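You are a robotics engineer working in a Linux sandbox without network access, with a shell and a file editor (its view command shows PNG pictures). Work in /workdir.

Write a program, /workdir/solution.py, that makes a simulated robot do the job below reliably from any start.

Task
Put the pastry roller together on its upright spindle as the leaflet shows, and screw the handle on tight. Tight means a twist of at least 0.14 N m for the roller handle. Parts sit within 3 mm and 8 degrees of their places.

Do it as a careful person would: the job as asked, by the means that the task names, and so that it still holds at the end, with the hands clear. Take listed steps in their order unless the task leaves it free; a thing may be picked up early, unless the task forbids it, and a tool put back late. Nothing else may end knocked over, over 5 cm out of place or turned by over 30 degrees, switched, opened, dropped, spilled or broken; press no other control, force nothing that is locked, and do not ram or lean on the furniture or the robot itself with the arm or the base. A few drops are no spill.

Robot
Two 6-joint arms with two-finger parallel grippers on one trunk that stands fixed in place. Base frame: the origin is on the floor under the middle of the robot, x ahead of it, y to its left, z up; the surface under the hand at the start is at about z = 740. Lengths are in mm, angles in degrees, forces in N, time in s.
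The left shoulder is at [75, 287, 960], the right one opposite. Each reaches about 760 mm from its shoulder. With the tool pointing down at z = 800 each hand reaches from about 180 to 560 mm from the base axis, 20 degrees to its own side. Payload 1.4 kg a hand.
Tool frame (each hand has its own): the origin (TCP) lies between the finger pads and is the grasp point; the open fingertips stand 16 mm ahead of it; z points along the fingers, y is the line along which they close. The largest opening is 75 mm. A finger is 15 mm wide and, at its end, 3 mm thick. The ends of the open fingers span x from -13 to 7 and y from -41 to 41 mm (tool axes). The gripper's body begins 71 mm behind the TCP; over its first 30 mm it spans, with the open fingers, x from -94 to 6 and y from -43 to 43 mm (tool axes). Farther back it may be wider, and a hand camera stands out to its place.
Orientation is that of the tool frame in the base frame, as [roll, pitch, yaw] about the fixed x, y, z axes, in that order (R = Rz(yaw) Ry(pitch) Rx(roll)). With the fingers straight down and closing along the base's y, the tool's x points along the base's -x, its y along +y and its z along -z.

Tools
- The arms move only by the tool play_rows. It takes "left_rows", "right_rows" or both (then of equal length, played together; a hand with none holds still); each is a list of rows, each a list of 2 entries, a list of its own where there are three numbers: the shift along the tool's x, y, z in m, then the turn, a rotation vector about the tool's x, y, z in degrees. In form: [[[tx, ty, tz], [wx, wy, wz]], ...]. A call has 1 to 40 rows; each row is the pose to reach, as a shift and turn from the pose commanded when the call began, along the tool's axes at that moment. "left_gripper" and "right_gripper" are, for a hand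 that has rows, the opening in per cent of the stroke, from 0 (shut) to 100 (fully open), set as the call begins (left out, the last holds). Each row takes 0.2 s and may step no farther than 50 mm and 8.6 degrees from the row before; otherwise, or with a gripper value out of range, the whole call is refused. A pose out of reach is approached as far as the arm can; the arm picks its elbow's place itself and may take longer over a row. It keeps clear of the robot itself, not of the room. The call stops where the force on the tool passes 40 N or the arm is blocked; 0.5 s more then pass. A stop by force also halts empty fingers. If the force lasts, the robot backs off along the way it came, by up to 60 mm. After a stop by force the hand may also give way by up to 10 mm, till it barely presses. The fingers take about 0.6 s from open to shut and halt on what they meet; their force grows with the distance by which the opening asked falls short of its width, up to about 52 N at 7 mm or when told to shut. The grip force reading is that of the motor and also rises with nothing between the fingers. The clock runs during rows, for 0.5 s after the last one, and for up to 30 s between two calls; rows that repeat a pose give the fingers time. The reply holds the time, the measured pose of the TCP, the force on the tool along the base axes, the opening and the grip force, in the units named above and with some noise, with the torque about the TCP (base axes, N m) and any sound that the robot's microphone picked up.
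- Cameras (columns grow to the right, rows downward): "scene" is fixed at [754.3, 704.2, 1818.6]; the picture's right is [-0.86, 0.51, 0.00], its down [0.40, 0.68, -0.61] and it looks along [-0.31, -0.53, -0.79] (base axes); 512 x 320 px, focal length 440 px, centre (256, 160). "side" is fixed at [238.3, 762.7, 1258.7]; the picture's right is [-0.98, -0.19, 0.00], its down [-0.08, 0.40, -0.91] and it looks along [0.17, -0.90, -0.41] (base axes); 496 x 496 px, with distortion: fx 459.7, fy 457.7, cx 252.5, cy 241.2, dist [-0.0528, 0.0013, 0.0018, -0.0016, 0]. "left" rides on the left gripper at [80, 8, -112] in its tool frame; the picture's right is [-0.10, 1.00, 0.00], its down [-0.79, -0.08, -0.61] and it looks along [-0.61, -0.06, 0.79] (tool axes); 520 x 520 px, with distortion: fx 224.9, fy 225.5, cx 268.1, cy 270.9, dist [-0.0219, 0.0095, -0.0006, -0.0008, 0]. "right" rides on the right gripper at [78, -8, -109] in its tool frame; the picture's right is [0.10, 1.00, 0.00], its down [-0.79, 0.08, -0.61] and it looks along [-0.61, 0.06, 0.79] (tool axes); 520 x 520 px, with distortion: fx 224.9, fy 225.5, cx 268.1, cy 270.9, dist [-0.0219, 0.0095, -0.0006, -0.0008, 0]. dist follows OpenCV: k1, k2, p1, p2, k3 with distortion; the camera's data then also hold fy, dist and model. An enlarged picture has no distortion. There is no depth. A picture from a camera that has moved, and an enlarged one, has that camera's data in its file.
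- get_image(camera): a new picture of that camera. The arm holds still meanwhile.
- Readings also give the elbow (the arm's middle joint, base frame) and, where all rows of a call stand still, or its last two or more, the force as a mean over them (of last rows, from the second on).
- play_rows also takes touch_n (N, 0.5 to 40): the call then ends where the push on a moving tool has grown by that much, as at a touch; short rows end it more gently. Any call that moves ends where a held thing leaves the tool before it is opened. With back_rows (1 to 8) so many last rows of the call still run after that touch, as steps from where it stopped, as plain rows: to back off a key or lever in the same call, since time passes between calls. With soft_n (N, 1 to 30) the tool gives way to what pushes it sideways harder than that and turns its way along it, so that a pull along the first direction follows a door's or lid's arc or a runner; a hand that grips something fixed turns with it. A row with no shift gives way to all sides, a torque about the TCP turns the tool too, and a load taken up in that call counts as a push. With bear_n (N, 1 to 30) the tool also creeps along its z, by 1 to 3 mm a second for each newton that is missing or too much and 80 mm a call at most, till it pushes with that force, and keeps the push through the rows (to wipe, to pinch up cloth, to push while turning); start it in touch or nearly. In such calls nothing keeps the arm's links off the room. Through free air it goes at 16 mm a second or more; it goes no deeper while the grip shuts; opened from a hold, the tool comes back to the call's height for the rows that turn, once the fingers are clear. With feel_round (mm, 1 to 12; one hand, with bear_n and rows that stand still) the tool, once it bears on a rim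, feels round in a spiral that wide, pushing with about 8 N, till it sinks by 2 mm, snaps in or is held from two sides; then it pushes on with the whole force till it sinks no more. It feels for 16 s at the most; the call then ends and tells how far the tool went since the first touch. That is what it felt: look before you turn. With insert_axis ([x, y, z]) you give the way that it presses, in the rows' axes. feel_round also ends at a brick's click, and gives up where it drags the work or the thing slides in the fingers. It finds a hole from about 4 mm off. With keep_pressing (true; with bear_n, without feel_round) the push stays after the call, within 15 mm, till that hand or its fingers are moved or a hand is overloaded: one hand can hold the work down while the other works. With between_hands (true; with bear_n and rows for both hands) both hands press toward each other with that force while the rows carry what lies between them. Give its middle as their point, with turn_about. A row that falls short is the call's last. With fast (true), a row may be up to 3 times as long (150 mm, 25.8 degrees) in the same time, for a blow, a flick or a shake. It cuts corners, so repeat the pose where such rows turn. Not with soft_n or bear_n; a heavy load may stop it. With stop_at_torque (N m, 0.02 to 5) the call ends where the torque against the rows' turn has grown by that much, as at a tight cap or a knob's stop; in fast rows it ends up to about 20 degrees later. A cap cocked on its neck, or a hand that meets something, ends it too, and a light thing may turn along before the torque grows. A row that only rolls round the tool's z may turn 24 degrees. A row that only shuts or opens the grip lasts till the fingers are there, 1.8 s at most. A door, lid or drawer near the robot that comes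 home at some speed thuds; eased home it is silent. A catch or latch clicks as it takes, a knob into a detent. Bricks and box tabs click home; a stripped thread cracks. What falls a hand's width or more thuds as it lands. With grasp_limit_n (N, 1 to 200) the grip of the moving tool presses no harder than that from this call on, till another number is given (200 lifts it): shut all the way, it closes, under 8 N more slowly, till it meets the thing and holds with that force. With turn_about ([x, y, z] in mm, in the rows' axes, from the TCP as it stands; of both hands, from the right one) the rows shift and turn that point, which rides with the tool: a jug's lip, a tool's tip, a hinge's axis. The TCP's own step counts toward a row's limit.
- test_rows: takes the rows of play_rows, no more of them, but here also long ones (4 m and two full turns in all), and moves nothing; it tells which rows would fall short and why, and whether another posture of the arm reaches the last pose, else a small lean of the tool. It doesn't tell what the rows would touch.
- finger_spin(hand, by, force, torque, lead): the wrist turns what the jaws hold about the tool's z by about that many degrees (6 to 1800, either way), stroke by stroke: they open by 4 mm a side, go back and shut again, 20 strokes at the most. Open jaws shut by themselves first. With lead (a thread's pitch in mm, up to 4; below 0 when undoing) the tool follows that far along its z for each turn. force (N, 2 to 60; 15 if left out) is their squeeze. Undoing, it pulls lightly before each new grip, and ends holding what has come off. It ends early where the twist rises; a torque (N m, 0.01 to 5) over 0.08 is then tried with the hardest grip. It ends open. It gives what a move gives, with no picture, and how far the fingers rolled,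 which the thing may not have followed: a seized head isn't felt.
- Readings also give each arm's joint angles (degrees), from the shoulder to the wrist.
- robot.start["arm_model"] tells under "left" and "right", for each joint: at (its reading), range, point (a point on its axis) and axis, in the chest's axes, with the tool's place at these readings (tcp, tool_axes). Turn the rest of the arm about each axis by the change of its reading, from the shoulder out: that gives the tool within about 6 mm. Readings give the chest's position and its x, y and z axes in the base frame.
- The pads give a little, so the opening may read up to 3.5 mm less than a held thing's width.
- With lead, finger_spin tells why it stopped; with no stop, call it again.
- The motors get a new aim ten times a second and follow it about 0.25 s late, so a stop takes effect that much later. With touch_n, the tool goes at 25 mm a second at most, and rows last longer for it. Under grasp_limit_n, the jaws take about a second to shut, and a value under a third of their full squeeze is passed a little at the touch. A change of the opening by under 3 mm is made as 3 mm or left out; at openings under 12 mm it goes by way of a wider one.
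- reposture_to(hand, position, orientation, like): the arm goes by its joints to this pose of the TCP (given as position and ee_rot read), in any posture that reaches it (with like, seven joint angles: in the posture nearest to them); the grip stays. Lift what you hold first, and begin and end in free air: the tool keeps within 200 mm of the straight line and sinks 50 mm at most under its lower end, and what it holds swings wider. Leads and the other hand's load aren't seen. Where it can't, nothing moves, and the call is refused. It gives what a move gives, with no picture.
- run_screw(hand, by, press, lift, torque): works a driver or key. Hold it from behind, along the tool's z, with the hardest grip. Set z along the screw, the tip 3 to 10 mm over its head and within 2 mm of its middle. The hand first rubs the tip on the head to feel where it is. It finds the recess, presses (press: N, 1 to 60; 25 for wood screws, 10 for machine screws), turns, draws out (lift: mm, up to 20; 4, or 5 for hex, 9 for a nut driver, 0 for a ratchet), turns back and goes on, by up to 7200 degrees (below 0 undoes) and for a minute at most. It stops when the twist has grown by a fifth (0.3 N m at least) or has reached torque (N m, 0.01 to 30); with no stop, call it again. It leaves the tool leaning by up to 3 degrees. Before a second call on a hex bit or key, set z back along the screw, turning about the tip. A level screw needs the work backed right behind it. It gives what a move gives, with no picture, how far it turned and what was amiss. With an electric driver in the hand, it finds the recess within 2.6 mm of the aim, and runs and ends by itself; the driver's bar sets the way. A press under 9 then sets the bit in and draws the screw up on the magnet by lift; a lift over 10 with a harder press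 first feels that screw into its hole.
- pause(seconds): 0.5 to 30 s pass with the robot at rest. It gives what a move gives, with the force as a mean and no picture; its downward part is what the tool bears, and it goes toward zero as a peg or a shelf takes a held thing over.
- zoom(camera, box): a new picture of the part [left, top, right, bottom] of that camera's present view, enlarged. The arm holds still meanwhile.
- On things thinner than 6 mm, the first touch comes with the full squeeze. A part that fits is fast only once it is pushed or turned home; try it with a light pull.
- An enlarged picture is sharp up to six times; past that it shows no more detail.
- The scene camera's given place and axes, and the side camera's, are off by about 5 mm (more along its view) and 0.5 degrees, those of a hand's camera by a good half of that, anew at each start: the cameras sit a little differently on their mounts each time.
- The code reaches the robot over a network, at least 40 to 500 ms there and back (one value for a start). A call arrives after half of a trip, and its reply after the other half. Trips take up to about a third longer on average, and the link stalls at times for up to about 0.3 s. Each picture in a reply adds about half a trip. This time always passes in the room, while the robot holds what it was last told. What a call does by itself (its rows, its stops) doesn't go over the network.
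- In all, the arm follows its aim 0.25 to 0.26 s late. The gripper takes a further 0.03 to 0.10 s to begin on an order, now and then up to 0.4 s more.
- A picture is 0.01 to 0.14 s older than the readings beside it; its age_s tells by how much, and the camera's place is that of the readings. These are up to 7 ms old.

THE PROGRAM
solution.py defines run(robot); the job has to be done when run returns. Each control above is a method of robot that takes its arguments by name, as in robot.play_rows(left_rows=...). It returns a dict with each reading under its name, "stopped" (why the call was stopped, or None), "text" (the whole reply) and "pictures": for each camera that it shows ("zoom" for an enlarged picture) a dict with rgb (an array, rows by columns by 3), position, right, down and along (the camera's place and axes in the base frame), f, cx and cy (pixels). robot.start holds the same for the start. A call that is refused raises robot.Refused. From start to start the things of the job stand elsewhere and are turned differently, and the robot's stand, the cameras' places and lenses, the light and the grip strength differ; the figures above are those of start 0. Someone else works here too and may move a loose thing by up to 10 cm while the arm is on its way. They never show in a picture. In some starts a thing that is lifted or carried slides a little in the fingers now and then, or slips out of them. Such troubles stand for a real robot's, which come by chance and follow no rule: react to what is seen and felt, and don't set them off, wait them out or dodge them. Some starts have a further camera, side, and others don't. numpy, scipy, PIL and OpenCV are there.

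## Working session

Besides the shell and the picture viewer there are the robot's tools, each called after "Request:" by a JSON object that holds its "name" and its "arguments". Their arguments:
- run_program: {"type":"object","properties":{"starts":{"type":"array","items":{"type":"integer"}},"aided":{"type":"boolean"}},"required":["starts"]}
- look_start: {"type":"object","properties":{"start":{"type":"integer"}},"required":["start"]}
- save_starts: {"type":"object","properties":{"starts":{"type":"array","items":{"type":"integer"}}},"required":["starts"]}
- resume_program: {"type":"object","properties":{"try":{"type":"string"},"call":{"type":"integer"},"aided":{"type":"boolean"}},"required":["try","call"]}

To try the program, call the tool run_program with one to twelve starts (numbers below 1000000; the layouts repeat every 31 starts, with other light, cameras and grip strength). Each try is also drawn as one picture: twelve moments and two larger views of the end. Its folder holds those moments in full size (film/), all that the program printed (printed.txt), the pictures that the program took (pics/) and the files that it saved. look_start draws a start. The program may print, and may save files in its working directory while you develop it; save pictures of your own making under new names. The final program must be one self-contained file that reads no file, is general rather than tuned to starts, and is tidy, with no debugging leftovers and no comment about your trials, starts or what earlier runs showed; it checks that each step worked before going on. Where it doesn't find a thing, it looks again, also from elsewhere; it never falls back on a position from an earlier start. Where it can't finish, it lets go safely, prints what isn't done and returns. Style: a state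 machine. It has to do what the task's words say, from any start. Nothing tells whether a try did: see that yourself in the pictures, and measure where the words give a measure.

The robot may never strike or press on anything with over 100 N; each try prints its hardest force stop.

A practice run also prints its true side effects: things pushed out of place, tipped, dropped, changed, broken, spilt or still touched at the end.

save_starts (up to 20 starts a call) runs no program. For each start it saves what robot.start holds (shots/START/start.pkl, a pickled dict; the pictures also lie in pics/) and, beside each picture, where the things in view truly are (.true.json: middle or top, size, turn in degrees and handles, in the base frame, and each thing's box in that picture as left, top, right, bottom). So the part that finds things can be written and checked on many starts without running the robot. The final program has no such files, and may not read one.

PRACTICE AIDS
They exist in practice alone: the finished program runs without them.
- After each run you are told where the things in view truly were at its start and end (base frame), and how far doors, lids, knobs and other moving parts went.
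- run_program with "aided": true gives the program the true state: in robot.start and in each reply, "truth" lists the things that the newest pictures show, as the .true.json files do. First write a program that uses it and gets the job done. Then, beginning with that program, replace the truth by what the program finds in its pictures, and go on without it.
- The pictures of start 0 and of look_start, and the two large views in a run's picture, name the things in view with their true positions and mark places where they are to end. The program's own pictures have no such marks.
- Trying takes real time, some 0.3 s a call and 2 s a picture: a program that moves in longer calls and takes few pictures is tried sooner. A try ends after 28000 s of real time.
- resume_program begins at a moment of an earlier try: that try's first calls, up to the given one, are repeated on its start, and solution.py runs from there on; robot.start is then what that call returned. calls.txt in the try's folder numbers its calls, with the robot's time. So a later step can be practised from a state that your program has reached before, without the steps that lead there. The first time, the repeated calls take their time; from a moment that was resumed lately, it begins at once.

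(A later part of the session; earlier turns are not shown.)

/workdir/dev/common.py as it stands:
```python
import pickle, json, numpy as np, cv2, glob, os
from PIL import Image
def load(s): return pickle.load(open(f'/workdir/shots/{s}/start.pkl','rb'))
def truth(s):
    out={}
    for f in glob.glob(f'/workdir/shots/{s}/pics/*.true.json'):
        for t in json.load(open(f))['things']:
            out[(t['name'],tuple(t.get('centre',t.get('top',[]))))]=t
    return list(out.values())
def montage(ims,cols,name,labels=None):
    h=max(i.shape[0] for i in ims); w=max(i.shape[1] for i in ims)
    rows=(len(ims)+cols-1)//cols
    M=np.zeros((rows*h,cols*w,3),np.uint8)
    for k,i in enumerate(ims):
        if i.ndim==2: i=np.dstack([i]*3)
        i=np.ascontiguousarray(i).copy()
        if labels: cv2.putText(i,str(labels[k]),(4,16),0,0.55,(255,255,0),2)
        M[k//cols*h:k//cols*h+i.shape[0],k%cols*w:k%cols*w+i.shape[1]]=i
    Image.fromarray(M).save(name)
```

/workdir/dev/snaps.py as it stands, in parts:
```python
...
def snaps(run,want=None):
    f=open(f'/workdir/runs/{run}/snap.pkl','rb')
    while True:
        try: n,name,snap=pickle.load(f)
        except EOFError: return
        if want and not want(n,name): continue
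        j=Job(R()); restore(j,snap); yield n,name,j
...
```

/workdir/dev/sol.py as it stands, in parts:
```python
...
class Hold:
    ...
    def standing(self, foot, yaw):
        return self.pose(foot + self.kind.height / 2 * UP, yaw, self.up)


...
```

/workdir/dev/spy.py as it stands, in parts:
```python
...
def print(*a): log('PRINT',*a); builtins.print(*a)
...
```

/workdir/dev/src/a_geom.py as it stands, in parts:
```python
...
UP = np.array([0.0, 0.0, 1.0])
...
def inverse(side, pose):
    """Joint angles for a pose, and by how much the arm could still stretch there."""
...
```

```bash
cd /workdir/dev; sed -n 290,530p src/g_job.py
```

```text
        tip, _, tip_strength = fit_tip(view, visit.tip, 3.5, self.bench.stack)
        if min(strength, tip_strength) > FAINT:
            hold.point, visit.tip = hold.point + (seen - foot) @ axes, tip

    @property
    def aim(self):
        """Where to set the held part's foot: on the tip, or after a miss a little before or behind it."""
        step = 1.3 if self.hold.kind is HANDLE else 2.5
        return self.visit.tip + step * AIMS[self.visit.misses] * level_direction(self.visit.yaw)

    def centre(self, point):
        """Nudge the held part plumb over a point, and say how far off it stays."""
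        arm, hold = self.arm, self.hold
        foot = hold.foot(arm.pose)
        return arm.nudge(hold.standing(np.r_[point[:2], foot[2]], self.visit.yaw),
                         (foot - arm.pose[0]) @ arm.pose[1], 0.5 if hold.kind is HANDLE else 1.0)

    @property
    def height(self):
        """How high the held part's foot stands over the spindle's tip."""
        return (self.hold.foot(self.arm.pose) - self.visit.tip)[2]

    def lower_to(self, height, step, **options):
        self.arm.shift_by((height - self.height) * UP, step, **options)
        self.check_grip()

    def align(self):
        """Bring the held part upright over the spindle's tip, so high that it does not hide it."""
        arm, hold = self.arm, self.hold
        height = 10 + 0.6 * hold.kind.radius
        for _ in range(6):
            self.settle(hold.standing(self.aim + height * UP, self.visit.yaw))
            self.check_grip()
            if self.height < height - 5:
                continue
            self.sight()
            if (flat_distance(hold.foot(arm.pose), self.aim) < 6 and self.height > height - 8
                    and angle_between(arm.pose[1] @ hold.up, UP) < 3 and self.centre(self.aim) < 2):
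                return self.enter
        raise Setback(f"the {hold.kind.name} did not come over the spindle's tip")

    def enter(self):
        """Lower the part over the tip; the handle, which has little play, after another look."""
        handle = self.hold.kind is HANDLE
        if self.height > 7:
            self.lower_to(5.0, 3.0)
        if handle:
            self.sight_closely()
        self.centre(self.aim)
        self.lower_to(-7.0, 1.5, touch_n=18)
        if handle:
            return self.engage if self.see_joint()[1] < ENTERED else self.retry
        return self.thread if self.height < -4 else self.retry

    def retry(self):
        """Lift a part that has missed the tip, for another try."""
        self.lower_to(12.0, 3.0)
        self.visit.misses += 1
        if self.visit.misses == len(AIMS):
            raise Setback(f"the {self.hold.kind.name} does not go over the spindle's tip")
        return self.align

    def thread(self):
        """Bring the ring down the shaft as far as the hand can go, and let it slide home."""
        arm, hold = self.arm, self.hold
        low = self.visit.tip[2] - min(TIP - self.bench.top - 4, 76)
        goal = hold.standing(np.r_[hold.foot(arm.pose)[:2], low], self.visit.yaw)
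        arm.follow(arm.line(goal, 3.0), touch_n=20)
        self.let_go()
        self.draw_back()
        return self.inspect

    def inspect(self):
        """See that the ring rests on the stack."""
        arm, kind = self.arm, self.wanted
        seat = self.visit.tip + (self.bench.top + kind.height / 2 - TIP) * UP
        view = arm.zoom([seat], 34)
        point = fit_part(view, kind, seat, UP, 8)[0]
        if colour_on_top(view, kind, point) != kind.colour or abs(point[2] - seat[2]) > 6:
            raise Setback(f"the {kind.name} does not show on the stack")
        self.bench.stack.append(kind)
        arm.tip, self.visit = self.visit.tip, None
        return self.choose

    # ------------------------------------------------------------------------ screwing the handle on

    def see_joint(self):
        """The collar's top, and the gap that is left between it and the handle."""
        arm = self.arm
        if self.hold:
            foot, reach, most = self.hold.foot(arm.pose), 4.0, 20.0
        else:
            foot, reach, most = self.visit.tip - 5 * UP, 10.0, 12.0
        view = arm.zoom([foot - (most + 5) * UP, foot + 8 * UP], 15 + reach)
        foot, gap, strength = fit_joint(view, foot, reach, most)
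        if strength < FAINT:
            raise Setback("the handle does not show on the spindle")
        return foot - gap * UP, gap

    def swing(self, end, step, height=4.0):
        """The path on which the hand goes round the spindle, to an angle from the visit's heading."""
        arm, visit = self.arm, self.visit
        start = wrap(heading(np.cross(arm.pose[1][:, 1], UP)) - visit.yaw)
        angles = np.linspace(start, end, int(abs(end - start) / step) + 2)[1:]
        known, tops = zip(*sorted(visit.tops.items()))
        feet = np.array([np.interp(angles, known, way) for way in np.array(tops).T]).T + height * UP
        return arm.path([visit.hold.standing(foot, visit.yaw + angle) for foot, angle in zip(feet, angles)])

    def engage(self):
        """Turn the handle back and then on, and try with a light pull whether its thread has caught."""
        arm, visit = self.arm, self.visit
        visit.stroke = half_stroke(self.bench, arm, self.hold) or 35
        visit.tops = {0: visit.tip + (SHOULDER - TIP) * UP}
        self.bench.stack.append(HANDLE)
        for end in visit.stroke, -visit.stroke:
            arm.follow(self.swing(end, 5.0, 1.0))
            self.check_grip()
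        low = arm.pose[0][2]
        for _ in range(3):
            if arm.pose[0][2] < low + 4:
                arm.shift_by((low + 9 - arm.pose[0][2]) * UP, 2.0, touch_n=12)
        try:
            caught = self.see_joint()[1] < ENTERED
        finally:
            arm.shift_by((low - arm.pose[0][2]) * UP, 2.0, touch_n=12)
        if not caught:
            self.bench.stack.pop()
            return self.retry
        self.let_go()
        return self.regrip

    def regrip(self):
        """Swing back round the handle with open fingers and take it again, lightly."""
        arm, visit, hold = self.arm, self.visit, self.visit.hold
        hold.point, hold.axis = np.array([hold.point[0], 0, 2.5]), unit(hold.axis * [1, 0, 1])
        for end in -visit.stroke, visit.stroke:
            if end not in visit.tops:
                arm.move(self.swing(end, 7.5))
                visit.tops[end] = self.see_joint()[0]
        arm.move(self.swing(visit.stroke, 7.5))
        self.hold = hold
        arm.grip(0, grasp_limit_n=visit.squeeze)
        self.check_grip()
        return self.screw

    def screw(self):
        """One stroke.  The light grip is a clutch: a tight handle presses the fingers apart and slips by."""
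        arm, visit, gaps, twists = self.arm, self.visit, [], []
        path = self.swing(-visit.stroke, 5.0)
        for piece in path[:-9], path[-9:-6], path[-6:-3], path[-3:]:
            arm.follow(piece)
            gaps.append(arm.gap)
            twists.append(arm.twist)
        self.let_go()
        visit.twists.append(twists)
        if np.ptp(gaps) > 1.4:
            idle = np.percentile(visit.twists, 30, axis=0)
            if max(twists - idle) > TIGHT and self.see_joint()[1] < SEATED:
                return self.finish
            visit.squeeze = min(visit.squeeze + 2, 20)
        if len(visit.twists) % 24 == 0:
            raise Setback("the handle does not come tight")
        return self.regrip

    def finish(self):
        self.draw_back()
        self.park()
        print("The roller is assembled and its handle is tight.")

    # ------------------------------------------------------------------------ setbacks

    def back_off(self):
        """Open empty fingers, and bring the hand into free air: off the spindle, or up from the table."""
        arm = self.arm
        if self.hold and not (self.missing and self.gripping):
            self.let_go()
        point = arm.pose[0]
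        if self.bench.plate and flat_distance(point, self.bench.plate.point) < 35 and point[2] > SEAT:
            if self.hold:
                arm.shift_by(max(TIP + 30 - self.hold.foot(arm.pose)[2], 0) * UP, 3.0, touch_n=20)
            else:
                self.draw_back()
        elif point[2] < TABLE + 70:
            arm.shift_by((TABLE + 75 - point[2]) * way_up(point), 4.0, touch_n=20)

    def recover(self):
        """Get clear; then put down what is still in the fingers, or look for what is not."""
        if self.grasp:
            self.failed.append(self.grasp)
            self.grasp = None
        self.back_off()
        if self.bench.plate is None:
            return self.calibrate
        if self.hold:
            return self.lay_aside
        return self.survey if self.missing else self.revisit

    def revisit(self):
        """Go back to the spindle, to see whether the part that was brought there is on it."""
        visit, handle = self.visit, self.wanted is HANDLE
        self.use(visit.arm)
        arm, visit.returns = self.arm, visit.returns + 1
        yaw = visit.yaw + 10 * (-1) ** visit.returns * (not handle)
        pose = visit.hold.standing(visit.tip + max(self.bench.top - TIP, -60) * UP * (not handle), yaw)
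        arm.grip(75)
        self.travel((pose[0] - STAND_OFF * level_direction(yaw), pose[1]))
        if not handle:
            return self.inspect
        self.bench.stack = list(LEAFLET[:-1])
        top, gap = self.see_joint()
        if gap > ENTERED:
            raise Setback("the handle is not on its thread")
        self.bench.stack.append(HANDLE)
        visit.stroke, visit.tops = visit.stroke or 35, {0: top}
        arm.move(arm.line(visit.hold.standing(top + 4 * UP, yaw), 6.0))
        return self.regrip

    def set_down(self):
        """Lower the held thing where the hand is, till it touches, and let go of it."""
        self.arm.shift_by((TABLE + 10 - self.arm.pose[0][2]) * UP, 4.0, touch_n=12)
        self.let_go()
        self.back_off()

    def give_up(self):
        """Put down what is held, draw the hand clear and tell what is left undone."""
        steps = self.back_off, self.lay_aside, self.set_down, self.park
        for step in steps if self.bench.plate else ():
            try:
                if self.hold or step in (self.back_off, self.park):
                    step()
            except (Setback, self.robot.Refused) as setback:
                print(f"While drawing clear: {setback}.")
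        undone = [f"the {kind.name} is not on" for kind in self.missing] + ["the handle is not tight"]
        print(f"Not done: {'; '.join(undone)}.")


def run(robot):
    Job(robot).run()
```

```bash
cd /workdir/runs; ls | tail -12; grep -n "PRINT\|STOP\|TEXT\|TEST" 029_start29/log.txt | cut -c1-220 | head -60
```

```text
027_start19
027_start29
027_start5
028_start29
029_start0
029_start17
029_start19
029_start221
029_start231
029_start235
029_start237
029_start29
238:    STOP 471 stopped in row 8 (left hand): the held thing left the tool; the commanded pose is now the measured one
239:PRINT Setback: the fingers stand 0.0 mm apart and hold no crimping wheel.
263:PRINT Setback: no end collar was found.
295:PRINT Setback: no way was found to take the end collar.
299:PRINT Setback: no end collar was found.
307:PRINT Setback: no way was found to take the end collar.
315:PRINT Setback: no way was found to take the end collar.
319:PRINT Setback: no end collar was found.
327:PRINT Setback: no way was found to take the end collar.
331:PRINT Setback: no end collar was found.
335:PRINT Setback: no end collar was found.
343:PRINT Setback: no way was found to take the end collar.
351:PRINT Setback: no way was found to take the end collar.
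359:PRINT Setback: no way was found to take the end collar.
```

```bash
cd /workdir/runs; for s in 0 19 231 237 17; do echo == $s; grep -n "PRINT\|STOP\|TEXT\|TEST" 029_start$s/log.txt | cut -c1-200 | head -30; done
```

```text
== 0
71:PRINT Setback: the fingers did not come down round the spiked wheel.
118:PRINT Setback: the short spacer does not show where it was seen.
158:PRINT Setback: the fingers did not come down round the spiked wheel.
178:PRINT Setback: the fingers did not come down round the spiked wheel.
200:PRINT Setback: the left arm can't reach that way.
213:PRINT Setback: the left arm can't reach that way.
244:PRINT Setback: the left arm can't reach that way.
264:PRINT Setback: the fingers did not come down round the spiked wheel.
284:PRINT Setback: the fingers did not come down round the spiked wheel.
304:PRINT Setback: the fingers did not come down round the spiked wheel.
323:PRINT Setback: the left arm can't reach that way.
386:PRINT Setback: the fingers did not come down round the spiked wheel.
465:    TEXT 1162 left hand out of reach, approached as far as the arm can: row 1 (row 1: the arm can't take that pose from this posture; short by 0.0 mm and 3.0 degrees)
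476:    STOP 1182 stopped in row 1 (right hand): the force on the tool passed its limit at 40 N (the readings are from after the stop); the commanded pose is now the me
565:PRINT The roller is assembled and its handle is tight.
== 19
106:PRINT Setback: the fingers did not come down round the spiked wheel.
166:PRINT Setback: the fingers did not come down round the spiked wheel.
331:PRINT The roller is assembled and its handle is tight.
== 231
149:PRINT Setback: the fingers did not come down round the spiked wheel.
294:PRINT Setback: no way was found to take the end collar.
306:PRINT Setback: no way was found to take the end collar.
318:PRINT Setback: no way was found to take the end collar.
333:PRINT Setback: the left arm can't reach that way.
345:PRINT Setback: no way was found to take the end collar.
357:PRINT Setback: no way was found to take the end collar.
369:PRINT Setback: no way was found to take the end collar.
381:PRINT Setback: no way was found to take the end collar.
393:PRINT Setback: no way was found to take the end collar.
401:PRINT Setback: no way was found to take the end collar.
424:PRINT Setback: the end collar did not come over the spindle's tip.
559:PRINT The roller is assembled and its handle is tight.
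== 237
78:PRINT Setback: the fingers stand 44.3 mm apart and hold no spiked wheel.
80:    TEXT 164 heard: thud
82:    TEXT 203 right hand out of reach, approached as far as the arm can: row 15 (row 15: the arm would meet the robot's body; short by 3.0 mm and 2.0 degrees)
83:PRINT Setback: the right arm was held up: a pose was out of its reach.
99:PRINT Setback: the left arm can't reach that way.
119:PRINT Setback: the fingers did not come down round the spiked wheel.
139:PRINT Setback: the fingers did not come down round the spiked wheel.
183:PRINT Setback: the fingers did not come down round the short spacer.
== 17
118:PRINT Setback: the fingers did not come down round the spiked wheel.
```

```bash
cd /workdir/runs; sed -n 225,330p 029_start29/log.txt | cut -c1-170
```

```text
   hold [-0.6  0.  14.3] gap 50.8
lay_aside call 438 t 609
choose call 447 t 625 crimping wheel
   left [424.1 159.  746. ] yaw -21 lean 25 roll 0 gap 75.0 syaw -43
approach call 447 t 625
    fit_part #68 moved [ 2.8  0.5 -2.6] axis [ 2.  -0.1 57.3] s 0.62
take call 452 t 634
    settle 2 [-0.5 -2.7 -0.5]
    nudge 2 1.1
    fit_part #69 moved [ 1.8  0.7 -3.1] axis [ 0.9 -0.3 57.3] s 0.67
    settle 2 [-1.4  0.2 -0.1]
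    nudge 4 0.9
    fit_part #70 moved [-0.2 -0.2 -0.2] axis [ 0.9 -0.1 57.3] s 0.68
    STOP 471 stopped in row 8 (left hand): the held thing left the tool; the commanded pose is now the measured one
PRINT Setback: the fingers stand 0.0 mm apart and hold no crimping wheel.
recover call 471 t 657
survey call 474 t 662
choose call 508 t 701 crimping wheel
   left [422.5 163.2 746. ] yaw -51 lean 25 roll 0 gap 75.0 syaw -43
approach call 510 t 706
    fit_part #84 moved [-2.1  0.   2.3] axis [ 2.1  0.7 57.3] s 0.64
take call 515 t 712
    settle 2 [-0.2 -0.8 -0.8]
    nudge 0 0.9
    fit_part #85 moved [-0.3  1.5 -1.1] axis [ 1.5 -0.1 57.3] s 0.62
   hold [ 3.9  0.  11.7] gap 50.5
align call 523 t 724
    settle 2 [-0.7  0.5 -4. ]
    fit_part #86 moved [ 1.2 -0.4 -0.7] axis [ 2.4  0.7 57.2] s 0.67
    fit_tip #86 moved [-1.3 -0.2  1.6] axis [-0.   0.5 57.3] s 0.69
    ERR crimpi left [-0.7  0.4  0.3] miss [-0.3 -0.4 20.3] tilt [2.5 0.6]
    nudge 0 0.5
enter call 526 t 732
    nudge 0 0.7
thread call 530 t 737
inspect call 535 t 745
    fit_part #87 moved [-0.7 -0.9 -0.8] axis [ 0.4  0.8 57.3] s 0.47
choose call 536 t 745 end collar
PRINT Setback: no end collar was found.
recover call 536 t 745
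survey call 536 t 745
choose call 570 t 784 end collar
   right [ 294.8 -203.7  754. ] yaw 119 lean -10 roll 0 gap 54.0 syaw None
approach call 570 t 784
    fit_part #101 moved [ 4.1 -2.   1.9] axis [-56.3  10.2   2.5] s 0.49
    fit_part #101 moved [ 4.1 -2.   1.9] axis [-56.3  10.2   2.5] s 0.49
    fit_part #101 moved [ 4.  -0.9  1.9] axis [-56.4   9.5   2.8] s 0.4
    fit_part #101 moved [  8.2  -6.5 -10. ] axis [-55.2  14.5  -4.5] s 0.31
    fit_part #101 moved [  9.    3.1 -12.4] axis [-56.8   6.5  -3.1] s 0.29
    fit_part #101 moved [ 7.5 -8.8  1.9] axis [-54.1  18.6  -3.7] s 0.26
    fit_part #101 moved [ 4.3  9.5 -3.9] axis [-57.1   2.9   3.1] s 0.24
    fit_part #101 moved [ 4.6 -5.8  5.2] axis [-47.4  32.2  -0.5] s 0.2
take call 575 t 792
    settle 2 [-1.   0.4  0.7]
    nudge 0 1.1
    fit_part #102 moved [-0.3  0.7 -0.2] axis [-56.8   7.4   1.3] s 0.53
    fit_part #102 moved [-0.3  0.7 -0.2] axis [-56.8   7.4   1.3] s 0.53
    fit_part #102 moved [  2.9   4.2 -11.8] axis [-57.1   5.2   0.9] s 0.33
    fit_part #102 moved [ 3.6 -2.1 -7.3] axis [-56.2   9.9  -5.2] s 0.34
    fit_part #102 moved [  5.4   8.6 -12.3] axis [-57.1   1.2   4.2] s 0.27
    fit_part #102 moved [ 1.3 -7.9 -3.3] axis [-55.9  12.    3.1] s 0.25
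    fit_part #102 moved [ 5.7  8.7 -6.1] axis [-56.2 -11.   -0.8] s 0.24
    fit_part #102 moved [ 5.5 -9.  -9. ] axis [-54.   19.1   0.1] s 0.24
   hold [ 7.5 -0.   6.4] gap 28.5
lay_aside call 583 t 808
choose call 592 t 824 end collar
   right [ 178.1 -164.4  744.5] yaw 4 lean -35 roll 0 gap 50.0 syaw None
approach call 592 t 824
    fit_part #104 moved [-1.7 -0.1  5.2] axis [-2.2 -0.8 57.3] s 0.7
choose call 597 t 831 end collar
PRINT Setback: no way was found to take the end collar.
recover call 597 t 831
survey call 599 t 835
choose call 633 t 874 end collar
PRINT Setback: no end collar was found.
recover call 633 t 874
survey call 633 t 874
choose call 667 t 914 end collar
   right [ 176.9 -166.2  744.5] yaw 4 lean -35 roll 0 gap 50.0 syaw None
approach call 667 t 914
    fit_part #130 moved [ 0.1  0.1 -1.2] axis [-3.2 -2.  57.2] s 0.71
choose call 672 t 922 end collar
PRINT Setback: no way was found to take the end collar.
recover call 672 t 922
survey call 674 t 925
choose call 708 t 965 end collar
   right [ 178.8 -164.3  744.5] yaw 4 lean -35 roll 0 gap 50.0 syaw None
approach call 710 t 969
    fit_part #144 moved [-0.1  0.1 -0.2] axis [-3.9 -2.  57.1] s 0.71
choose call 715 t 976 end collar
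PRINT Setback: no way was found to take the end collar.
recover call 715 t 976
survey call 717 t 980
choose call 751 t 1018 end collar
PRINT Setback: no end collar was found.
recover call 751 t 1018
survey call 751 t 1018
choose call 785 t 1060 end collar
   right [ 177.9 -165.6  744.5] yaw 4 lean -35 roll 0 gap 50.0 syaw None
approach call 785 t 1060
    fit_part #170 moved [-0.8 -0.3  1.2] axis [-1.7  0.4 57.3] s 0.71
choose call 790 t 1067 end collar
PRINT Setback: no way was found to take the end collar.
recover call 790 t 1067
survey call 792 t 1071
choose call 826 t 1110 end collar
```

```bash
cd /workdir/runs; sed -n '50,72p;108,120p;188,215p;455,490p' 029_start0/log.txt | cut -c1-200
```

```text
    nudge 4 0.5
thread call 121 t 184
inspect call 126 t 196
    fit_part #25 moved [-0.7  1.2 -0.3] axis [ 0.4 -0.9 57.3] s 0.7
choose call 127 t 196 spiked wheel
   right [304.9 125.3 746. ] yaw 60 lean 25 roll 0 gap 75.0 syaw 36
approach call 127 t 196
    fit_part #27 moved [ 0.9 -0.2  0.4] axis [-2.7 -0.1 57.2] s 0.65
take call 132 t 205
    settle 2 [-0.5 -0.9  1. ]
    nudge 0 0.9
    fit_part #28 moved [ 0.9 -1.1  0.3] axis [-1.9 -0.8 57.3] s 0.63
    settle 2 [-0.1  0.2 -0.4]
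    nudge 0 0.2
    fit_part #29 moved [-0.1 -0.2 -0.2] axis [-2.  -0.8 57.3] s 0.64
    settle 2 [ 0.7  1.  -0.8]
    nudge 2 0.6
    fit_part #30 moved [0.3 0.3 0. ] axis [-2.2 -0.7 57.3] s 0.64
    settle 2 [-1.  -0.4  1.2]
    nudge 0 1.1
    fit_part #31 moved [-0.2 -0.  -0.2] axis [-2.1 -0.8 57.3] s 0.63
PRINT Setback: the fingers did not come down round the spiked wheel.
recover call 154 t 239
    settle 2 [ 0.7  1.7 -1.8]
    nudge 2 0.7
    fit_part #52 moved [ 9.3  3.2 -4.8] axis [ 1.8 -0.8 57.3] s 0.19
    fit_part #52 moved [ -1.8 -10.5   2.3] axis [ 4.2  1.3 57.1] s 0.25
    fit_part #52 moved [ -1.8 -10.5   2.3] axis [ 4.2  1.3 57.1] s 0.25
    fit_part #52 moved [ -1.8 -10.5   2.3] axis [ 4.2  1.3 57.1] s 0.25
    fit_part #52 moved [ -1.8 -10.5   2.3] axis [ 4.2  1.3 57.1] s 0.25
    fit_part #52 moved [ -1.8 -10.5   2.3] axis [ 4.2  1.3 57.1] s 0.25
    fit_part #52 moved [ -1.8 -10.5   2.3] axis [ 4.2  1.3 57.1] s 0.25
    fit_part #52 moved [ -1.8 -10.5   2.3] axis [ 4.2  1.3 57.1] s 0.25
PRINT Setback: the short spacer does not show where it was seen.
recover call 259 t 387
survey call 261 t 392
    fit_part #108 moved [-2.4  1.7  0.9] axis [-1.5  1.1 57.3] s 0.66
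    settle 2 [-0.2  0.5  0.7]
    nudge 0 0.5
    fit_part #109 moved [ 0.7 -0.  -0.5] axis [-1.5  0.7 57.3] s 0.66
    settle 2 [0.9 0.4 0.4]
    nudge 0 1.1
    fit_part #110 moved [ 0.1 -0.2  0.1] axis [-1.6  1.  57.3] s 0.66
    settle 2 [-1.8 -1.1 -0.4]
    nudge 6 0.8
    fit_part #111 moved [-0.4  0.1  0.3] axis [-1.5  1.1 57.3] s 0.67
   hold [ 4.9 -0.  14.1] gap 49.8
align call 523 t 758
PRINT Setback: the left arm can't reach that way.
recover call 523 t 758
lay_aside call 525 t 761
choose call 534 t 777 spiked wheel
   left [416.1 142.1 746. ] yaw -24 lean 25 roll 0 gap 75.0 syaw -42
approach call 534 t 777
    fit_part #113 moved [2.3 0.2 0.4] axis [-1.5  0.5 57.3] s 0.63
take call 539 t 780
    settle 2 [ 0.9  0.6 -1.6]
    nudge 0 1.1
    fit_part #114 moved [-0.3  1.1  0.3] axis [-1.   0.7 57.3] s 0.63
   hold [ 4.3  0.  14.7] gap 49.8
align call 547 t 794
PRINT Setback: the left arm can't reach that way.
recover call 547 t 794
lay_aside call 547 t 794
retry call 1148 t 1676
align call 1150 t 1678
    settle 2 [-0.6 -0.  -0.8]
    fit_part #225 moved [ 1.2  0.6 -1.2] axis [ 0.3 -0.9 57.3] s 0.64
    fit_tip #225 moved [-4.9  0.4  3.3] axis [ 0.1  1.6 57.3] s 0.68
    ERR crimpi left [ 2.8  0.6 -1.3] miss [ 2.  -0.  24.7] tilt [ 0.2 -0.9]
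    nudge 0 0.5
enter call 1153 t 1684
    nudge 2 0.1
thread call 1159 t 1692
    TEXT 1162 left hand out of reach, approached as far as the arm can: row 1 (row 1: the arm can't take that pose from this posture; short by 0.0 mm and 3.0 degrees)
inspect call 1164 t 1699
    fit_part #226 moved [ 4.1 -1.2 -3.9] axis [ 0.2  0.8 57.3] s 0.48
choose call 1165 t 1699 end collar
   right [ 323.1 -290.4  744.5] yaw 32 lean 25 roll 0 gap 50.0 syaw 36
approach call 1169 t 1706
    fit_part #228 moved [-1.4  0.   0.1] axis [ 1.  -0.2 57.3] s 0.71
take call 1174 t 1713
    settle 2 [ 0.4 -1.4 -0.4]
    nudge 2 0.4
    fit_part #229 moved [-0.6 -1.  -0.3] axis [ 1.1 -0.3 57.3] s 0.76
    STOP 1182 stopped in row 1 (right hand): the force on the tool passed its limit at 40 N (the readings are from after the stop); the commanded pose is now the me
   hold [ 3.  -0.  14.7] gap 25.8
align call 1184 t 1727
    settle 3 [-0.3  0.5 -5.1]
    settle 2 [-0.4  0.3  0.1]
    fit_part #230 moved [-0.4  0.3 -0.1] axis [ 1.5 -0.8 57.3] s 0.8
    fit_tip #230 moved [-3.7  0.1  3.4] axis [ 0.1 -1.1 57.3] s 0.63
    ERR end co right [ 2.7  0.  -1.1] miss [ 1.8  0.7 15.4] tilt [ 1.6 -0.8]
    nudge 8 0.0
enter call 1198 t 1747
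    nudge 2 0.9
retry call 1204 t 1754
align call 1206 t 1756
    settle 2 [ 0.   0.1 -2. ]
    fit_part #231 moved [-0.6 -0.2  0.2] axis [-0.2  0.4 57.3] s 0.79
```

```bash
cd /workdir/runs; grep -H "^END" 029_*/log.txt 027_*/log.txt; for s in 0 19 231; do tail -3 029_start$s/log.txt | head -1| cut -c1-100; done; ls -la --time-style=full-iso 029_start*/log.txt; cat ../dev/t43.py; cat ../dev/snaps.py; cat ../dev/t14.py
```

```text
029_start0/log.txt:END 5261 s real 243 pics
029_start17/log.txt:END 981 s real 75 pics
029_start19/log.txt:END 3915 s real 117 pics
029_start221/log.txt:END 8026 s real 369 pics
029_start231/log.txt:END 6159 s real 257 pics
029_start235/log.txt:END 1064 s real 89 pics
029_start237/log.txt:END 2050 s real 162 pics
029_start29/log.txt:END 2124 s real 251 pics
027_start0/log.txt:END 1200 s real 126 pics
027_start11/log.txt:END 3397 s real 88 pics
027_start17/log.txt:END 4788 s real 313 pics
027_start19/log.txt:END 663 s real 61 pics
027_start29/log.txt:END 1107 s real 129 pics
027_start5/log.txt:END 2876 s real 80 pics
finish call 1434 t 2150
finish call 780 t 1183
finish call 1338 t 2391
-rw-r--r-- 1 agent agent 24317 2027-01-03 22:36:26.565707243 +0000 029_start0/log.txt
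-rw-r--r-- 1 agent agent 10010 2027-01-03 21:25:30.116593390 +0000 029_start17/log.txt
-rw-r--r-- 1 agent agent 14392 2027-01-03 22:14:00.208699751 +0000 029_start19/log.txt
-rw-r--r-- 1 agent agent 42210 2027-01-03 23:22:55.832850905 +0000 029_start221/log.txt
-rw-r--r-- 1 agent agent 23784 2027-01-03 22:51:24.534975520 +0000 029_start231/log.txt
-rw-r--r-- 1 agent agent 15872 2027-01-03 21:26:30.564801374 +0000 029_start235/log.txt
-rw-r--r-- 1 agent agent 16220 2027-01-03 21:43:18.732632447 +0000 029_start237/log.txt
-rw-r--r-- 1 agent agent 17211 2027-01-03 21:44:33.544635181 +0000 029_start29/log.txt
from snaps import *
import sys
for run in sys.argv[1:]:
  for n,name,j in snaps(run,lambda n,s:s=='recover'):
    g=j.grasp
    if g and not j.hold:
        a=j.arm; miss=a.pose[0]-g.pose()[0]; F=np.array([unit(np.cross(g.axes[:,1],UP)),g.axes[:,1],UP]).T
        print(run,n,g.thing.kind.name,a.name,g.thing.point,'lean',round(lean_of(g.axes)),round(lean_of(a.pose[1]),1),'miss',miss@F,'aim-read',(a.aim[0]-a.read[0])@F,'q',a.q)
from common import *
from sol import *
import zlib
np.set_printoptions(precision=1,suppress=True,linewidth=220)
def restore(j,snap):
    objs={}; kinds={k.name:k for k in(CRIMPER,SPIKED,LONG,SHORT,COLLAR,HANDLE,PLATE)}
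    def un(p):
        if p[0]=='K': return kinds[p[1]]
        if p[0]=='R': return objs[p[1]]
        if p[0]=='Z': return np.cumsum(np.frombuffer(zlib.decompress(p[2]),'i1'),dtype='i1').reshape(p[1]).astype(float)
        if p[0]=='L': return [un(x) for x in p[1]]
        if p[0]=='P': return p[1].astype(float) if isinstance(p[1],np.ndarray) and p[1].dtype=='f2' else p[1]
        if p[0]=='V': o=View.__new__(View); o.__dict__.update({k:un(v) for k,v in p[1].items()}); return o
        c=globals()[p[2]]; o=Bench() if c is Bench else Arm(j.robot,'left') if c is Arm and 'left_position' in j.robot.start else c.__new__(c); objs[p[1]]=o
        if c is Arm: o.robot=j.robot
        o.__dict__.update({k:un(v) for k,v in p[3].items()})
        if c is Bench: o.bare=o.clutter>0
        return o
    j.__dict__.update({k:un(v) for k,v in snap.items()})

class R:
    Refused=KeyError; start=load(0)
def snaps(run,want=None):
    f=open(f'/workdir/runs/{run}/snap.pkl','rb')
    while True:
        try: n,name,snap=pickle.load(f)
        except EOFError: return
        if want and not want(n,name): continue
        j=Job(R()); restore(j,snap); yield n,name,j
def lean_of(a): return np.degrees(np.arctan2(-a[2,0],-a[2,2]))
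from common import *
from sol import *
import types,time
np.set_printoptions(precision=0,suppress=True,linewidth=200)
KN={k.name:k for k in (CRIMPER,SPIKED,LONG,SHORT,COLLAR,HANDLE)}
class R:
    Refused=KeyError
import sys
for s in (map(int,sys.argv[1:]) if len(sys.argv)>1 else range(31)):
    T=truth(s); sp=[t for t in T if 'spindle' in t['name']]
    if not sp:
        P=[t for c in('scene','side') for t in find_things(View(load(s)['pictures'][c])) if t.kind is PLATE]
        if not P: continue
        sp=[dict(centre=P[0].point,yaw=wrap(heading(P[0].axis)+90,180)-90)]
    rob=R(); rob.start=load(s); j=Job(rob); b=j.bench
    b.plate=Thing(PLATE,np.r_[sp[0]['centre'][:2],744.],level_direction(sp[0]['yaw']))
    b.things=[Thing(KN[t['name']],np.array(t['centre'],float),level_direction(t['yaw']+180) if 'handle' in t['name'] else UP) for t in T if t['name'] in KN]
    L=(b.grid-b.plate.point)@turn([0,0,sp[0]['yaw']+90]); b.bare=(L[...,0]>-240)&((L[...,0]<225)|(abs(L[...,1])>260))&(L[...,1]>-520)&~((L[...,1]>325)&(L[...,0]<100)&(L[...,0]>-180))
    b.chart([]); out=[]; t0=time.time(); rows=0
    for a in j.arms:
        a.q=PARKED.copy(); a.aim_known=True
        def mv(path,a=a,**k):
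            global rows,tl; rows+=len(path); a.q=path[-1]
        a.move=mv
    _t=j.travel; tl=[]
    def trv(g):
        t=time.time(); _t(g); tl.append(time.time()-t)
    j.travel=trv
    try:
      for kind in LEAFLET:
        th=[t for t in b.things if t.kind is kind]
        if not th: out.append('?'); b.stack.append(kind); continue
        for k in range(4):
            g=plan_grasp(b,j.arms,th,[])
            if g is None:
                g=plan_grasp(b,j.arms,in_the_way(b,j.arms,th,[]),[])
                if g: g.yaw=None; out.append('nb')
            if g is None: out.append('NONE'+str(th[0].point)); break
            j.use(g.arm); a=g.arm; a.gap=g.gap; j.travel(g.pose(HOVER)); room=room_for(b,g); j.hold=h=Hold.of(g.thing,g.pose()); b.things.remove(g.thing); a.gap=2*kind.radius
            out.append(f"{a.name[0]}{np.degrees(np.arctan2(-g.axes[2,0],-g.axes[2,2])):.0f}"+('' if room>8 else f'({room:.0f})')+('*' if g.yaw is None else ''))
            if g.yaw is not None:
                j.travel(h.standing(b.on_spindle(TIP+32),g.yaw)); j.hold=None; a.gap=g.gap
                p=h.standing(b.on_spindle(max(b.top+4,TIP-76)),g.yaw); a.q=a.joints_for((p[0]-58*level_direction(g.yaw)+8*UP,p[1])); break
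            p=plan_spot(b,a,h); j.travel((p[0]+HOVER*UP,p[1])); j.hold=None; b.things.insert(0,h.thing(p)); th=[t for t in b.things if t.kind is kind]; out.append(str(b.things[0].point[:2]))
        b.stack.append(kind)
    except Setback as e: out.append(str(e))
    print(s,*out,'rows',rows,f'{time.time()-t0:.0f}s route max {max(tl):.1f} med {np.median(tl):.2f}')
```

```bash
cd /workdir/dev; cat > t60.py <<'E'
from snaps import *
for run,calls in (('029_start0',(523,547)),('029_start237',None),('029_start231',None)):
  for n,name,j in snaps(run,lambda n,s:s=='align' and (calls is None or n in calls)):
    a=j.arm; h=j.hold; height=10+0.6*h.kind.radius
    p=h.standing(j.aim+(height+22)*UP,j.visit.yaw)
    q,st=inverse(a.side,(p[0]-a.shift,p[1])); 
    print(run,n,a.name,h.kind.name,q-a.offsets,round(st),'tip',j.visit.tip,'plate',j.bench.plate.point,'shift',a.shift,'up',h.up*57.3, 'offs',a.offsets)
E
python3 t60.py; python3 t43.py 029_start0 029_start19 029_start231 029_start237 029_start17
```

```text
029_start0 523 left spiked wheel [41.4 51.4 19.1 84.3 90.4 -2.1] 1 tip [442.  -31.9 963.4] plate [432.3 -31.3 744. ] shift [-0.8  0.1 12. ] up [-24.5  -0.8 -51.8] offs [-0.8  0.9  0.2 -1.2 -1.5  1.4]
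029_start0 547 left spiked wheel [41.5 51.3 19.2 84.4 90.8 -2.1] 1 tip [442.  -31.9 962.7] plate [432.3 -31.3 744. ] shift [-0.8  0.1 11.3] up [-24.4  -0.4 -51.8] offs [-0.8  0.9  0.2 -1.2 -1.5  1.4]
029_start237 59 left crimping wheel [27.2 35.9 54.1 49.1 90.3  0.8] 29 tip [548.9  53.8 958. ] plate [548.9  53.8 744. ] shift [ 2.5  1.2 -3.4] up [-36.6  -0.5 -44.1] offs [-0.4  0.2 -1.8  2.7 -0.6 -0.4]
029_start237 79 left crimping wheel [27.5 38.2 49.7 50.4 91.4  0.3] 23 tip [554.7  51.6 962.1] plate [548.9  53.8 744. ] shift [ 2.5  1.2 -3.4] up [-37.3   0.7 -43.5] offs [-0.4  0.2 -1.8  2.7 -0.6 -0.4]
029_start237 109 right long spacer [37.  39.6 53.3 36.5 89.7  3.4] 27 tip [548.9  53.8 958. ] plate [548.9  53.8 744. ] shift [18.6  6.6  0.8] up [-40.3   1.  -40.8] offs [-0.8  0.9 -2.6  7.6 -0.2 -2.5]
029_start237 160 left spiked wheel [27.1 39.1 47.7 51.8 90.3  0.7] 20 tip [555.   51.6 967.2] plate [548.9  53.8 744. ] shift [2.5 1.2 1.8] up [-37.   -0.5 -43.7] offs [-0.4  0.2 -1.8  2.7 -0.6 -0.4]
029_start237 273 left spiked wheel [27.2 54.8 15.6 74.2 90.5  0.6] -2 tip [555.   51.6 965.8] plate [548.9  53.8 744. ] shift [2.5 1.2 0.4] up [-32.2  -0.2 -47.4] offs [-0.4  0.2 -1.8  2.7 -0.6 -0.4]
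029_start237 443 left spiked wheel [27.2 37.5 50.7 50.3 90.3  0.7] 24 tip [555.   51.6 964.3] plate [548.9  53.8 744. ] shift [ 2.5  1.2 -1.1] up [-37.1  -0.4 -43.7] offs [-0.4  0.2 -1.8  2.7 -0.6 -0.4]
029_start237 580 right short spacer [36.2 41.5 48.2 39.2 89.7  2.3] 20 tip [557.9  49.  965.1] plate [548.9  53.8 744. ] shift [18.6  6.6 -1.2] up [-40.7   0.2 -40.3] offs [-0.8  0.9 -2.6  7.6 -0.2 -2.5]
029_start237 630 left spiked wheel [27.3 37.9 50.2 50.3 90.7  0.6] 23 tip [555.2  51.6 964. ] plate [548.9  53.8 744. ] shift [ 2.5  1.2 -1. ] up [-37.2  -0.  -43.6] offs [-0.4  0.2 -1.8  2.7 -0.6 -0.4]
029_start237 646 left spiked wheel [27.2 37.1 52.1 47.9 90.6  0.5] 26 tip [555.1  51.5 964.3] plate [548.9  53.8 744. ] shift [ 2.5  1.2 -1. ] up [-38.2  -0.1 -42.7] offs [-0.4  0.2 -1.8  2.7 -0.6 -0.4]
029_start237 688 right short spacer [36.1 41.9 47.2 39.8 89.2  2.6] 19 tip [558.1  49.5 964. ] plate [548.9  53.8 744. ] shift [18.6  6.6 -4.1] up [-40.6   0.8 -40.4] offs [-0.8  0.9 -2.6  7.6 -0.2 -2.5]
029_start237 722 right spiked wheel [36.2 45.1 39.2 44.7 89.6  2.3] 10 tip [558.3  49.1 967.8] plate [548.9  53.8 744. ] shift [18.6  6.6  0.1] up [-40.5   0.3 -40.5] offs [-0.8  0.9 -2.6  7.6 -0.2 -2.5]
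029_start237 756 right long spacer [36.3 43.6 44.  41.3 89.9  2.2] 15 tip [558.3  49.8 968.1] plate [548.9  53.8 744. ] shift [18.6  6.6 -0.2] up [-40.6   0.  -40.4] offs [-0.8  0.9 -2.6  7.6 -0.2 -2.5]
029_start237 812 left crimping wheel [27.  37.5 50.4 50.7 89.9  0.8] 24 tip [555.   51.9 965.4] plate [548.9  53.8 744. ] shift [ 2.5  1.2 -0.3] up [-37.   -0.8 -43.8] offs [-0.4  0.2 -1.8  2.7 -0.6 -0.4]
029_start237 845 left end collar [27.2 37.1 53.2 48.1 90.3  0.7] 28 tip [554.7  51.7 962.2] plate [548.9  53.8 744. ] shift [ 2.5  1.2 -3.5] up [-37.2  -0.4 -43.6] offs [-0.4  0.2 -1.8  2.7 -0.6 -0.4]
029_start231 59 right crimping wheel [18.8 34.7 52.9 63.3 86.1 -3.1] 28 tip [ 522.4 -128.6  958. ] plate [ 522.4 -128.6  744. ] shift [-6.5  3.1  0.6] up [-28.6   0.1 -49.6] offs [ 0.9 -0.1 -1.5  0.7  3.4  2.6]
029_start231 102 right long spacer [18.6 34.4 54.2 61.6 85.9 -3.2] 30 tip [ 525.2 -128.3  962.6] plate [ 522.4 -128.6  744. ] shift [-6.5  3.1 -1.2] up [-29.2   0.3 -49.3] offs [ 0.9 -0.1 -1.5  0.7  3.4  2.6]
029_start231 144 right spiked wheel [18.6 38.  45.5 67.5 85.9 -3.1] 18 tip [ 525.8 -127.8  964.1] plate [ 522.4 -128.6  744. ] shift [-6.5  3.1  1.3] up [-28.5   0.4 -49.7] offs [ 0.9 -0.1 -1.5  0.7  3.4  2.6]
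029_start231 153 right spiked wheel [18.7 40.2 41.4 69.9 86.2 -3.2] 13 tip [ 525.6 -128.   964.1] plate [ 522.4 -128.6  744. ] shift [-6.5  3.1  1.3] up [-28.2   0.1 -49.9] offs [ 0.9 -0.1 -1.5  0.7  3.4  2.6]
029_start231 162 right spiked wheel [18.8 38.7 44.2 68.8 86.3 -3.2] 16 tip [ 525.7 -127.8  963.9] plate [ 522.4 -128.6  744. ] shift [-6.5  3.1  1.3] up [-28.   -0.1 -50. ] offs [ 0.9 -0.1 -1.5  0.7  3.4  2.6]
029_start231 171 right spiked wheel [18.8 40.2 41.5 70.2 86.4 -3.2] 13 tip [ 525.7 -128.   964.1] plate [ 522.4 -128.6  744. ] shift [-6.5  3.1  1.3] up [-27.8  -0.1 -50.1] offs [ 0.9 -0.1 -1.5  0.7  3.4  2.6]
029_start231 180 right spiked wheel [18.9 42.7 37.1 72.1 86.6 -3.2] 9 tip [ 525.4 -127.8  964.1] plate [ 522.4 -128.6  744. ] shift [-6.5  3.1  1.3] up [-27.8  -0.3 -50.1] offs [ 0.9 -0.1 -1.5  0.7  3.4  2.6]
029_start231 206 right short spacer [18.7 35.6 52.3 62.9 86.  -3.2] 27 tip [ 525.7 -128.   958.8] plate [ 522.4 -128.6  744. ] shift [-6.5  3.1 -3.7] up [-28.7   0.2 -49.6] offs [ 0.9 -0.1 -1.5  0.7  3.4  2.6]
029_start231 326 right spiked wheel [18.6 38.  45.6 67.3 85.7 -3.1] 18 tip [ 526.  -127.6  962.4] plate [ 522.4 -128.6  744. ] shift [-6.5  3.1 -0.6] up [-28.7   0.6 -49.6] offs [ 0.9 -0.1 -1.5  0.7  3.4  2.6]
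029_start231 337 right spiked wheel [19.4 38.4 45.  67.1 87.7 -3.3] 17 tip [ 525.6 -127.9  962.4] plate [ 522.4 -128.6  744. ] shift [-6.5  3.1 -0.6] up [-29.   -1.3 -49.4] offs [ 0.9 -0.1 -1.5  0.7  3.4  2.6]
029_start231 367 right short spacer [18.6 28.2 65.8 51.9 86.  -3.2] 49 tip [ 526.2 -127.9  957.9] plate [ 522.4 -128.6  744. ] shift [-6.5  3.1 -4.6] up [-32.8   0.2 -46.9] offs [ 0.9 -0.1 -1.5  0.7  3.4  2.6]
029_start231 403 right spiked wheel [18.6 37.5 46.3 67.5 85.8 -3.2] 19 tip [ 526.5 -127.7  960. ] plate [ 522.4 -128.6  744. ] shift [-6.5  3.1 -3.2] up [-28.4   0.5 -49.8] offs [ 0.9 -0.1 -1.5  0.7  3.4  2.6]
029_start231 412 right spiked wheel [18.7 39.3 43.2 69.2 86.  -3.2] 15 tip [ 525.9 -127.6  959.2] plate [ 522.4 -128.6  744. ] shift [-6.5  3.1 -3.2] up [-28.    0.3 -50. ] offs [ 0.9 -0.1 -1.5  0.7  3.4  2.6]
029_start231 440 right long spacer [18.7 35.6 52.5 62.6 85.9 -3.1] 27 tip [ 526.2 -127.6  957.7] plate [ 522.4 -128.6  744. ] shift [-6.5  3.1 -4.7] up [-28.8   0.3 -49.5] offs [ 0.9 -0.1 -1.5  0.7  3.4  2.6]
029_start231 472 right crimping wheel [18.7 29.5 61.9 54.2 86.  -3.1] 42 tip [ 526.  -127.6  956. ] plate [ 522.4 -128.6  744. ] shift [-6.5  3.1 -7. ] up [-33.2   0.2 -46.7] offs [ 0.9 -0.1 -1.5  0.7  3.4  2.6]
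029_start231 489 right crimping wheel [18.6 28.9 62.5 53.5 85.8 -3.1] 43 tip [ 523.9 -128.7  958.4] plate [ 522.4 -128.6  744. ] shift [-6.5  3.1 -7. ] up [-33.7   0.4 -46.4] offs [ 0.9 -0.1 -1.5  0.7  3.4  2.6]
029_start231 986 left end collar [42.3 46.1 46.8 33.9 88.4 -3.7] 20 tip [ 522.4 -128.6  958. ] plate [ 522.4 -128.6  744. ] shift [-2.6 -0.1  0.5] up [-46.   -0.7 -34.2] offs [ 0.1  0.2 -0.7  0.3  0.9  4.1]
029_start231 1026 right end collar [18.8 35.5 51.5 63.8 86.4 -3.3] 26 tip [ 524.1 -128.8  959.6] plate [ 522.4 -128.6  744. ] shift [-6.5  3.1 -5.8] up [-28.7  -0.2 -49.6] offs [ 0.9 -0.1 -1.5  0.7  3.4  2.6]
029_start231 1041 right end collar [19.  35.9 50.7 64.7 86.9 -3.3] 25 tip [ 520.7 -130.1  959.6] plate [ 522.4 -128.6  744. ] shift [-6.5  3.1 -5.8] up [-28.3  -0.6 -49.8] offs [ 0.9 -0.1 -1.5  0.7  3.4  2.6]
029_start231 1066 right end collar [19.  34.9 52.5 63.7 86.9 -3.3] 27 tip [ 523.4 -128.9  959.4] plate [ 522.4 -128.6  744. ] shift [-6.5  3.1 -5.8] up [-28.5  -0.6 -49.7] offs [ 0.9 -0.1 -1.5  0.7  3.4  2.6]
029_start231 1075 right end collar [19.  35.9 50.9 64.4 87.  -3.3] 25 tip [ 523.3 -129.3  958.4] plate [ 522.4 -128.6  744. ] shift [-6.5  3.1 -5.8] up [-28.3  -0.7 -49.8] offs [ 0.9 -0.1 -1.5  0.7  3.4  2.6]
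029_start231 1084 right end collar [18.9 37.9 47.3 66.  86.8 -3.3] 20 tip [ 523.3 -129.   959.5] plate [ 522.4 -128.6  744. ] shift [-6.5  3.1 -5.8] up [-28.3  -0.5 -49.8] offs [ 0.9 -0.1 -1.5  0.7  3.4  2.6]
029_start231 1116 right roller handle [ 18.4   5.7 136.1 -55.7  85.5  -2.5] 261 tip [ 521.4 -130.1  963.2] plate [ 522.4 -128.6  744. ] shift [-6.5  3.1 -4.1] up [-57.1  -0.    4.8] offs [ 0.9 -0.1 -1.5  0.7  3.4  2.6]
029_start0 154 spiked wheel right [302.5 115.6 746. ] lean 25 25.0 miss [-0.3 -0.1  4.5] aim-read [ -6.8   0.4 -21.7] q [60.2 46.3 92.1 15.9 90.3 -1.8]
029_start0 259 short spacer right [ 310.4 -226.9  745. ] lean 25 24.4 miss [-1.1  0.3  0.9] aim-read [-2.1  2.7 -7.9] q [ 13.2  14.4 150.6  -6.5  77.8 -31.6]
029_start0 370 spiked wheel right [572.8 -28.8 746. ] lean 25 25.8 miss [ 1.3 -0.6  4.2] aim-read [ -5.3  -0.3 -22.1] q [28.4 69.5 47.7 36.2 91.  -1.2]
029_start0 449 spiked wheel left [529.5  63.2 746. ] lean 30 29.0 miss [-11.1  -0.3   3.8] aim-read [ -5.5   0.9 -20.6] q [27.4 50.6 87.  13.5 91.1 -1.4]
029_start0 641 spiked wheel left [422.2 142.6 746. ] lean 25 24.9 miss [-0.4  0.4  4.6] aim-read [ -4.1   2.1 -16.6] q [ 26.7  34.1 116.7   7.9 104.5  28.5]
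029_start0 716 spiked wheel right [414.6 145.8 746. ] lean 25 26.0 miss [8.9 0.4 6.2] aim-read [ -6.9  -0.2 -23.1] q [52.1 68.  48.7 36.6 91.  -1.1]
029_start0 803 spiked wheel left [416.8 137.7 746. ] lean 25 25.1 miss [ 0.7 -1.7  4.1] aim-read [ -2.9  -3.9 -16.6] q [ 20.8  37.2 109.7  22.2  68.8 -63.1]
029_start0 985 spiked wheel right [571.5 -27.3 746. ] lean 25 25.7 miss [ 1.4 -0.3  5.1] aim-read [ -5.8   1.8 -21.6] q [ 27.   72.6  40.9  43.1  78.5 -30. ]
029_start19 216 spiked wheel right [257.8 123.6 746. ] lean 10 9.9 miss [-1.1 -0.9  4.5] aim-read [ -6.7   0.4 -23.1] q [66.3 54.9 73.8 39.3 91.3  2.8]
029_start19 361 spiked wheel right [ 221.1 -221.2  746. ] lean -20 -20.3 miss [-4.1 -2.4  2. ] aim-read [-5.6  0.5 -8.8] q [ 15.1  31.  131.7  34.2  84.4  21.4]
029_start231 252 spiked wheel right [411.1 -10.2 746. ] lean 30 30.0 miss [-0.9 -0.3  4.6] aim-read [ -5.5  -1.  -19. ] q [ 37.6  39.3 109.1   2.4  85.8  -3.2]
029_start231 669 end collar left [699.8  -3.4 744.5] lean 53 53.0 miss [-3.6 -4.3  2.1] aim-read [  0.7   3.2 -12.2] q [25.4 87.2 25.4 14.7 88.6 -3.8]
029_start237 309 spiked wheel left [360.   55.7 746. ] lean 40 40.3 miss [-4.6 -2.1  2.8] aim-read [ -3.   -1.8 -11.7] q [ 32.5  27.8 136.8 -19.7  67.5 -29. ]
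029_start237 379 spiked wheel left [362.1  57.1 746. ] lean 40 40.0 miss [-7.   1.5  2.5] aim-read [ -3.3  -0.7 -12.4] q [ 39.3  26.3 142.  -29.5  90.6   1. ]
029_start237 523 short spacer right [ 573.1 -186.8  745. ] lean 45 46.2 miss [6.9 0.  1.5] aim-read [ -5.1   0.5 -13.5] q [ 12.8  42.6 113.2 -27.9  89.6   2.1]
029_start17 219 spiked wheel left [251. -32. 746.] lean 25 25.1 miss [-1.7 -1.4  4.3] aim-read [ -3.4  -1.8 -16. ] q [ 60.   28.6 124.2  -0.2  76.6 -26.4]
```

```bash
cd /workdir; ls runs/028_start29; head -c 1500 runs/028_start29/printed.txt; ls -t dev/*.py | head -30; grep -n "^20[0-4]\b" runs/029_start237/calls.txt | cut -c1-300; sed -n 70,84p runs/029_start237/log.txt | cut -c1-300
```

```text
calls.txt
film
film.png
out.pkl
pics
printed.txt
solution.py
500 {'stopped': 'None', 'text': 'right hand would fall short: row 2, 3 (row 2: the arm would ', 'right hand would fall short': "row 2, 3 (row 2: the arm would meet the robot's body; short ", 'truth': "[{'name': 'crimping wheel', 'centre': [224.0, 65.0, 746.0], ", 'pictures': '{}'}
dev/t60.py
dev/t55.py
dev/t54.py
dev/sol.py
dev/t53.py
dev/t52.py
dev/dset.py
dev/t51.py
dev/t50.py
dev/rebuild.py
dev/t49.py
dev/t48.py
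dev/t47.py
dev/t46.py
dev/t45.py
dev/t44.py
dev/t43.py
dev/snaps.py
dev/spy.py
dev/t14.py
dev/t42.py
dev/t41.py
dev/kp.py
dev/t40.py
dev/t39.py
dev/q5.py
dev/t38.py
dev/t37.py
dev/t36.py
dev/ed.py
200:200 301.6 s play_rows
201:201 301.7 s get_image
202:202 302.1 s test_rows
203:203 305.7 s play_rows
204:204 306.6 s reposture_to
    nudge 0 1.1
    fit_part #29 moved [ 6.7  1.  -2.8] axis [-2.6  0.  57.2] s 0.61
    settle 2 [ 0.9 -0.7  1.9]
    nudge 0 1.1
    fit_part #30 moved [-1.1 -0.2  0.3] axis [-2.  -0.2 57.3] s 0.6
   hold [ 5.6  0.  13.2] gap 44.6
align call 160 t 244
    settle 3 [ 2.4 -0.5 -5.8]
PRINT Setback: the fingers stand 44.3 mm apart and hold no spiked wheel.
recover call 163 t 254
    TEXT 164 heard: thud
survey call 166 t 259
    TEXT 203 right hand out of reach, approached as far as the arm can: row 15 (row 15: the arm would meet the robot's body; short by 3.0 mm and 2.0 degrees)
PRINT Setback: the right arm was held up: a pose was out of its reach.
recover call 203 t 306
```

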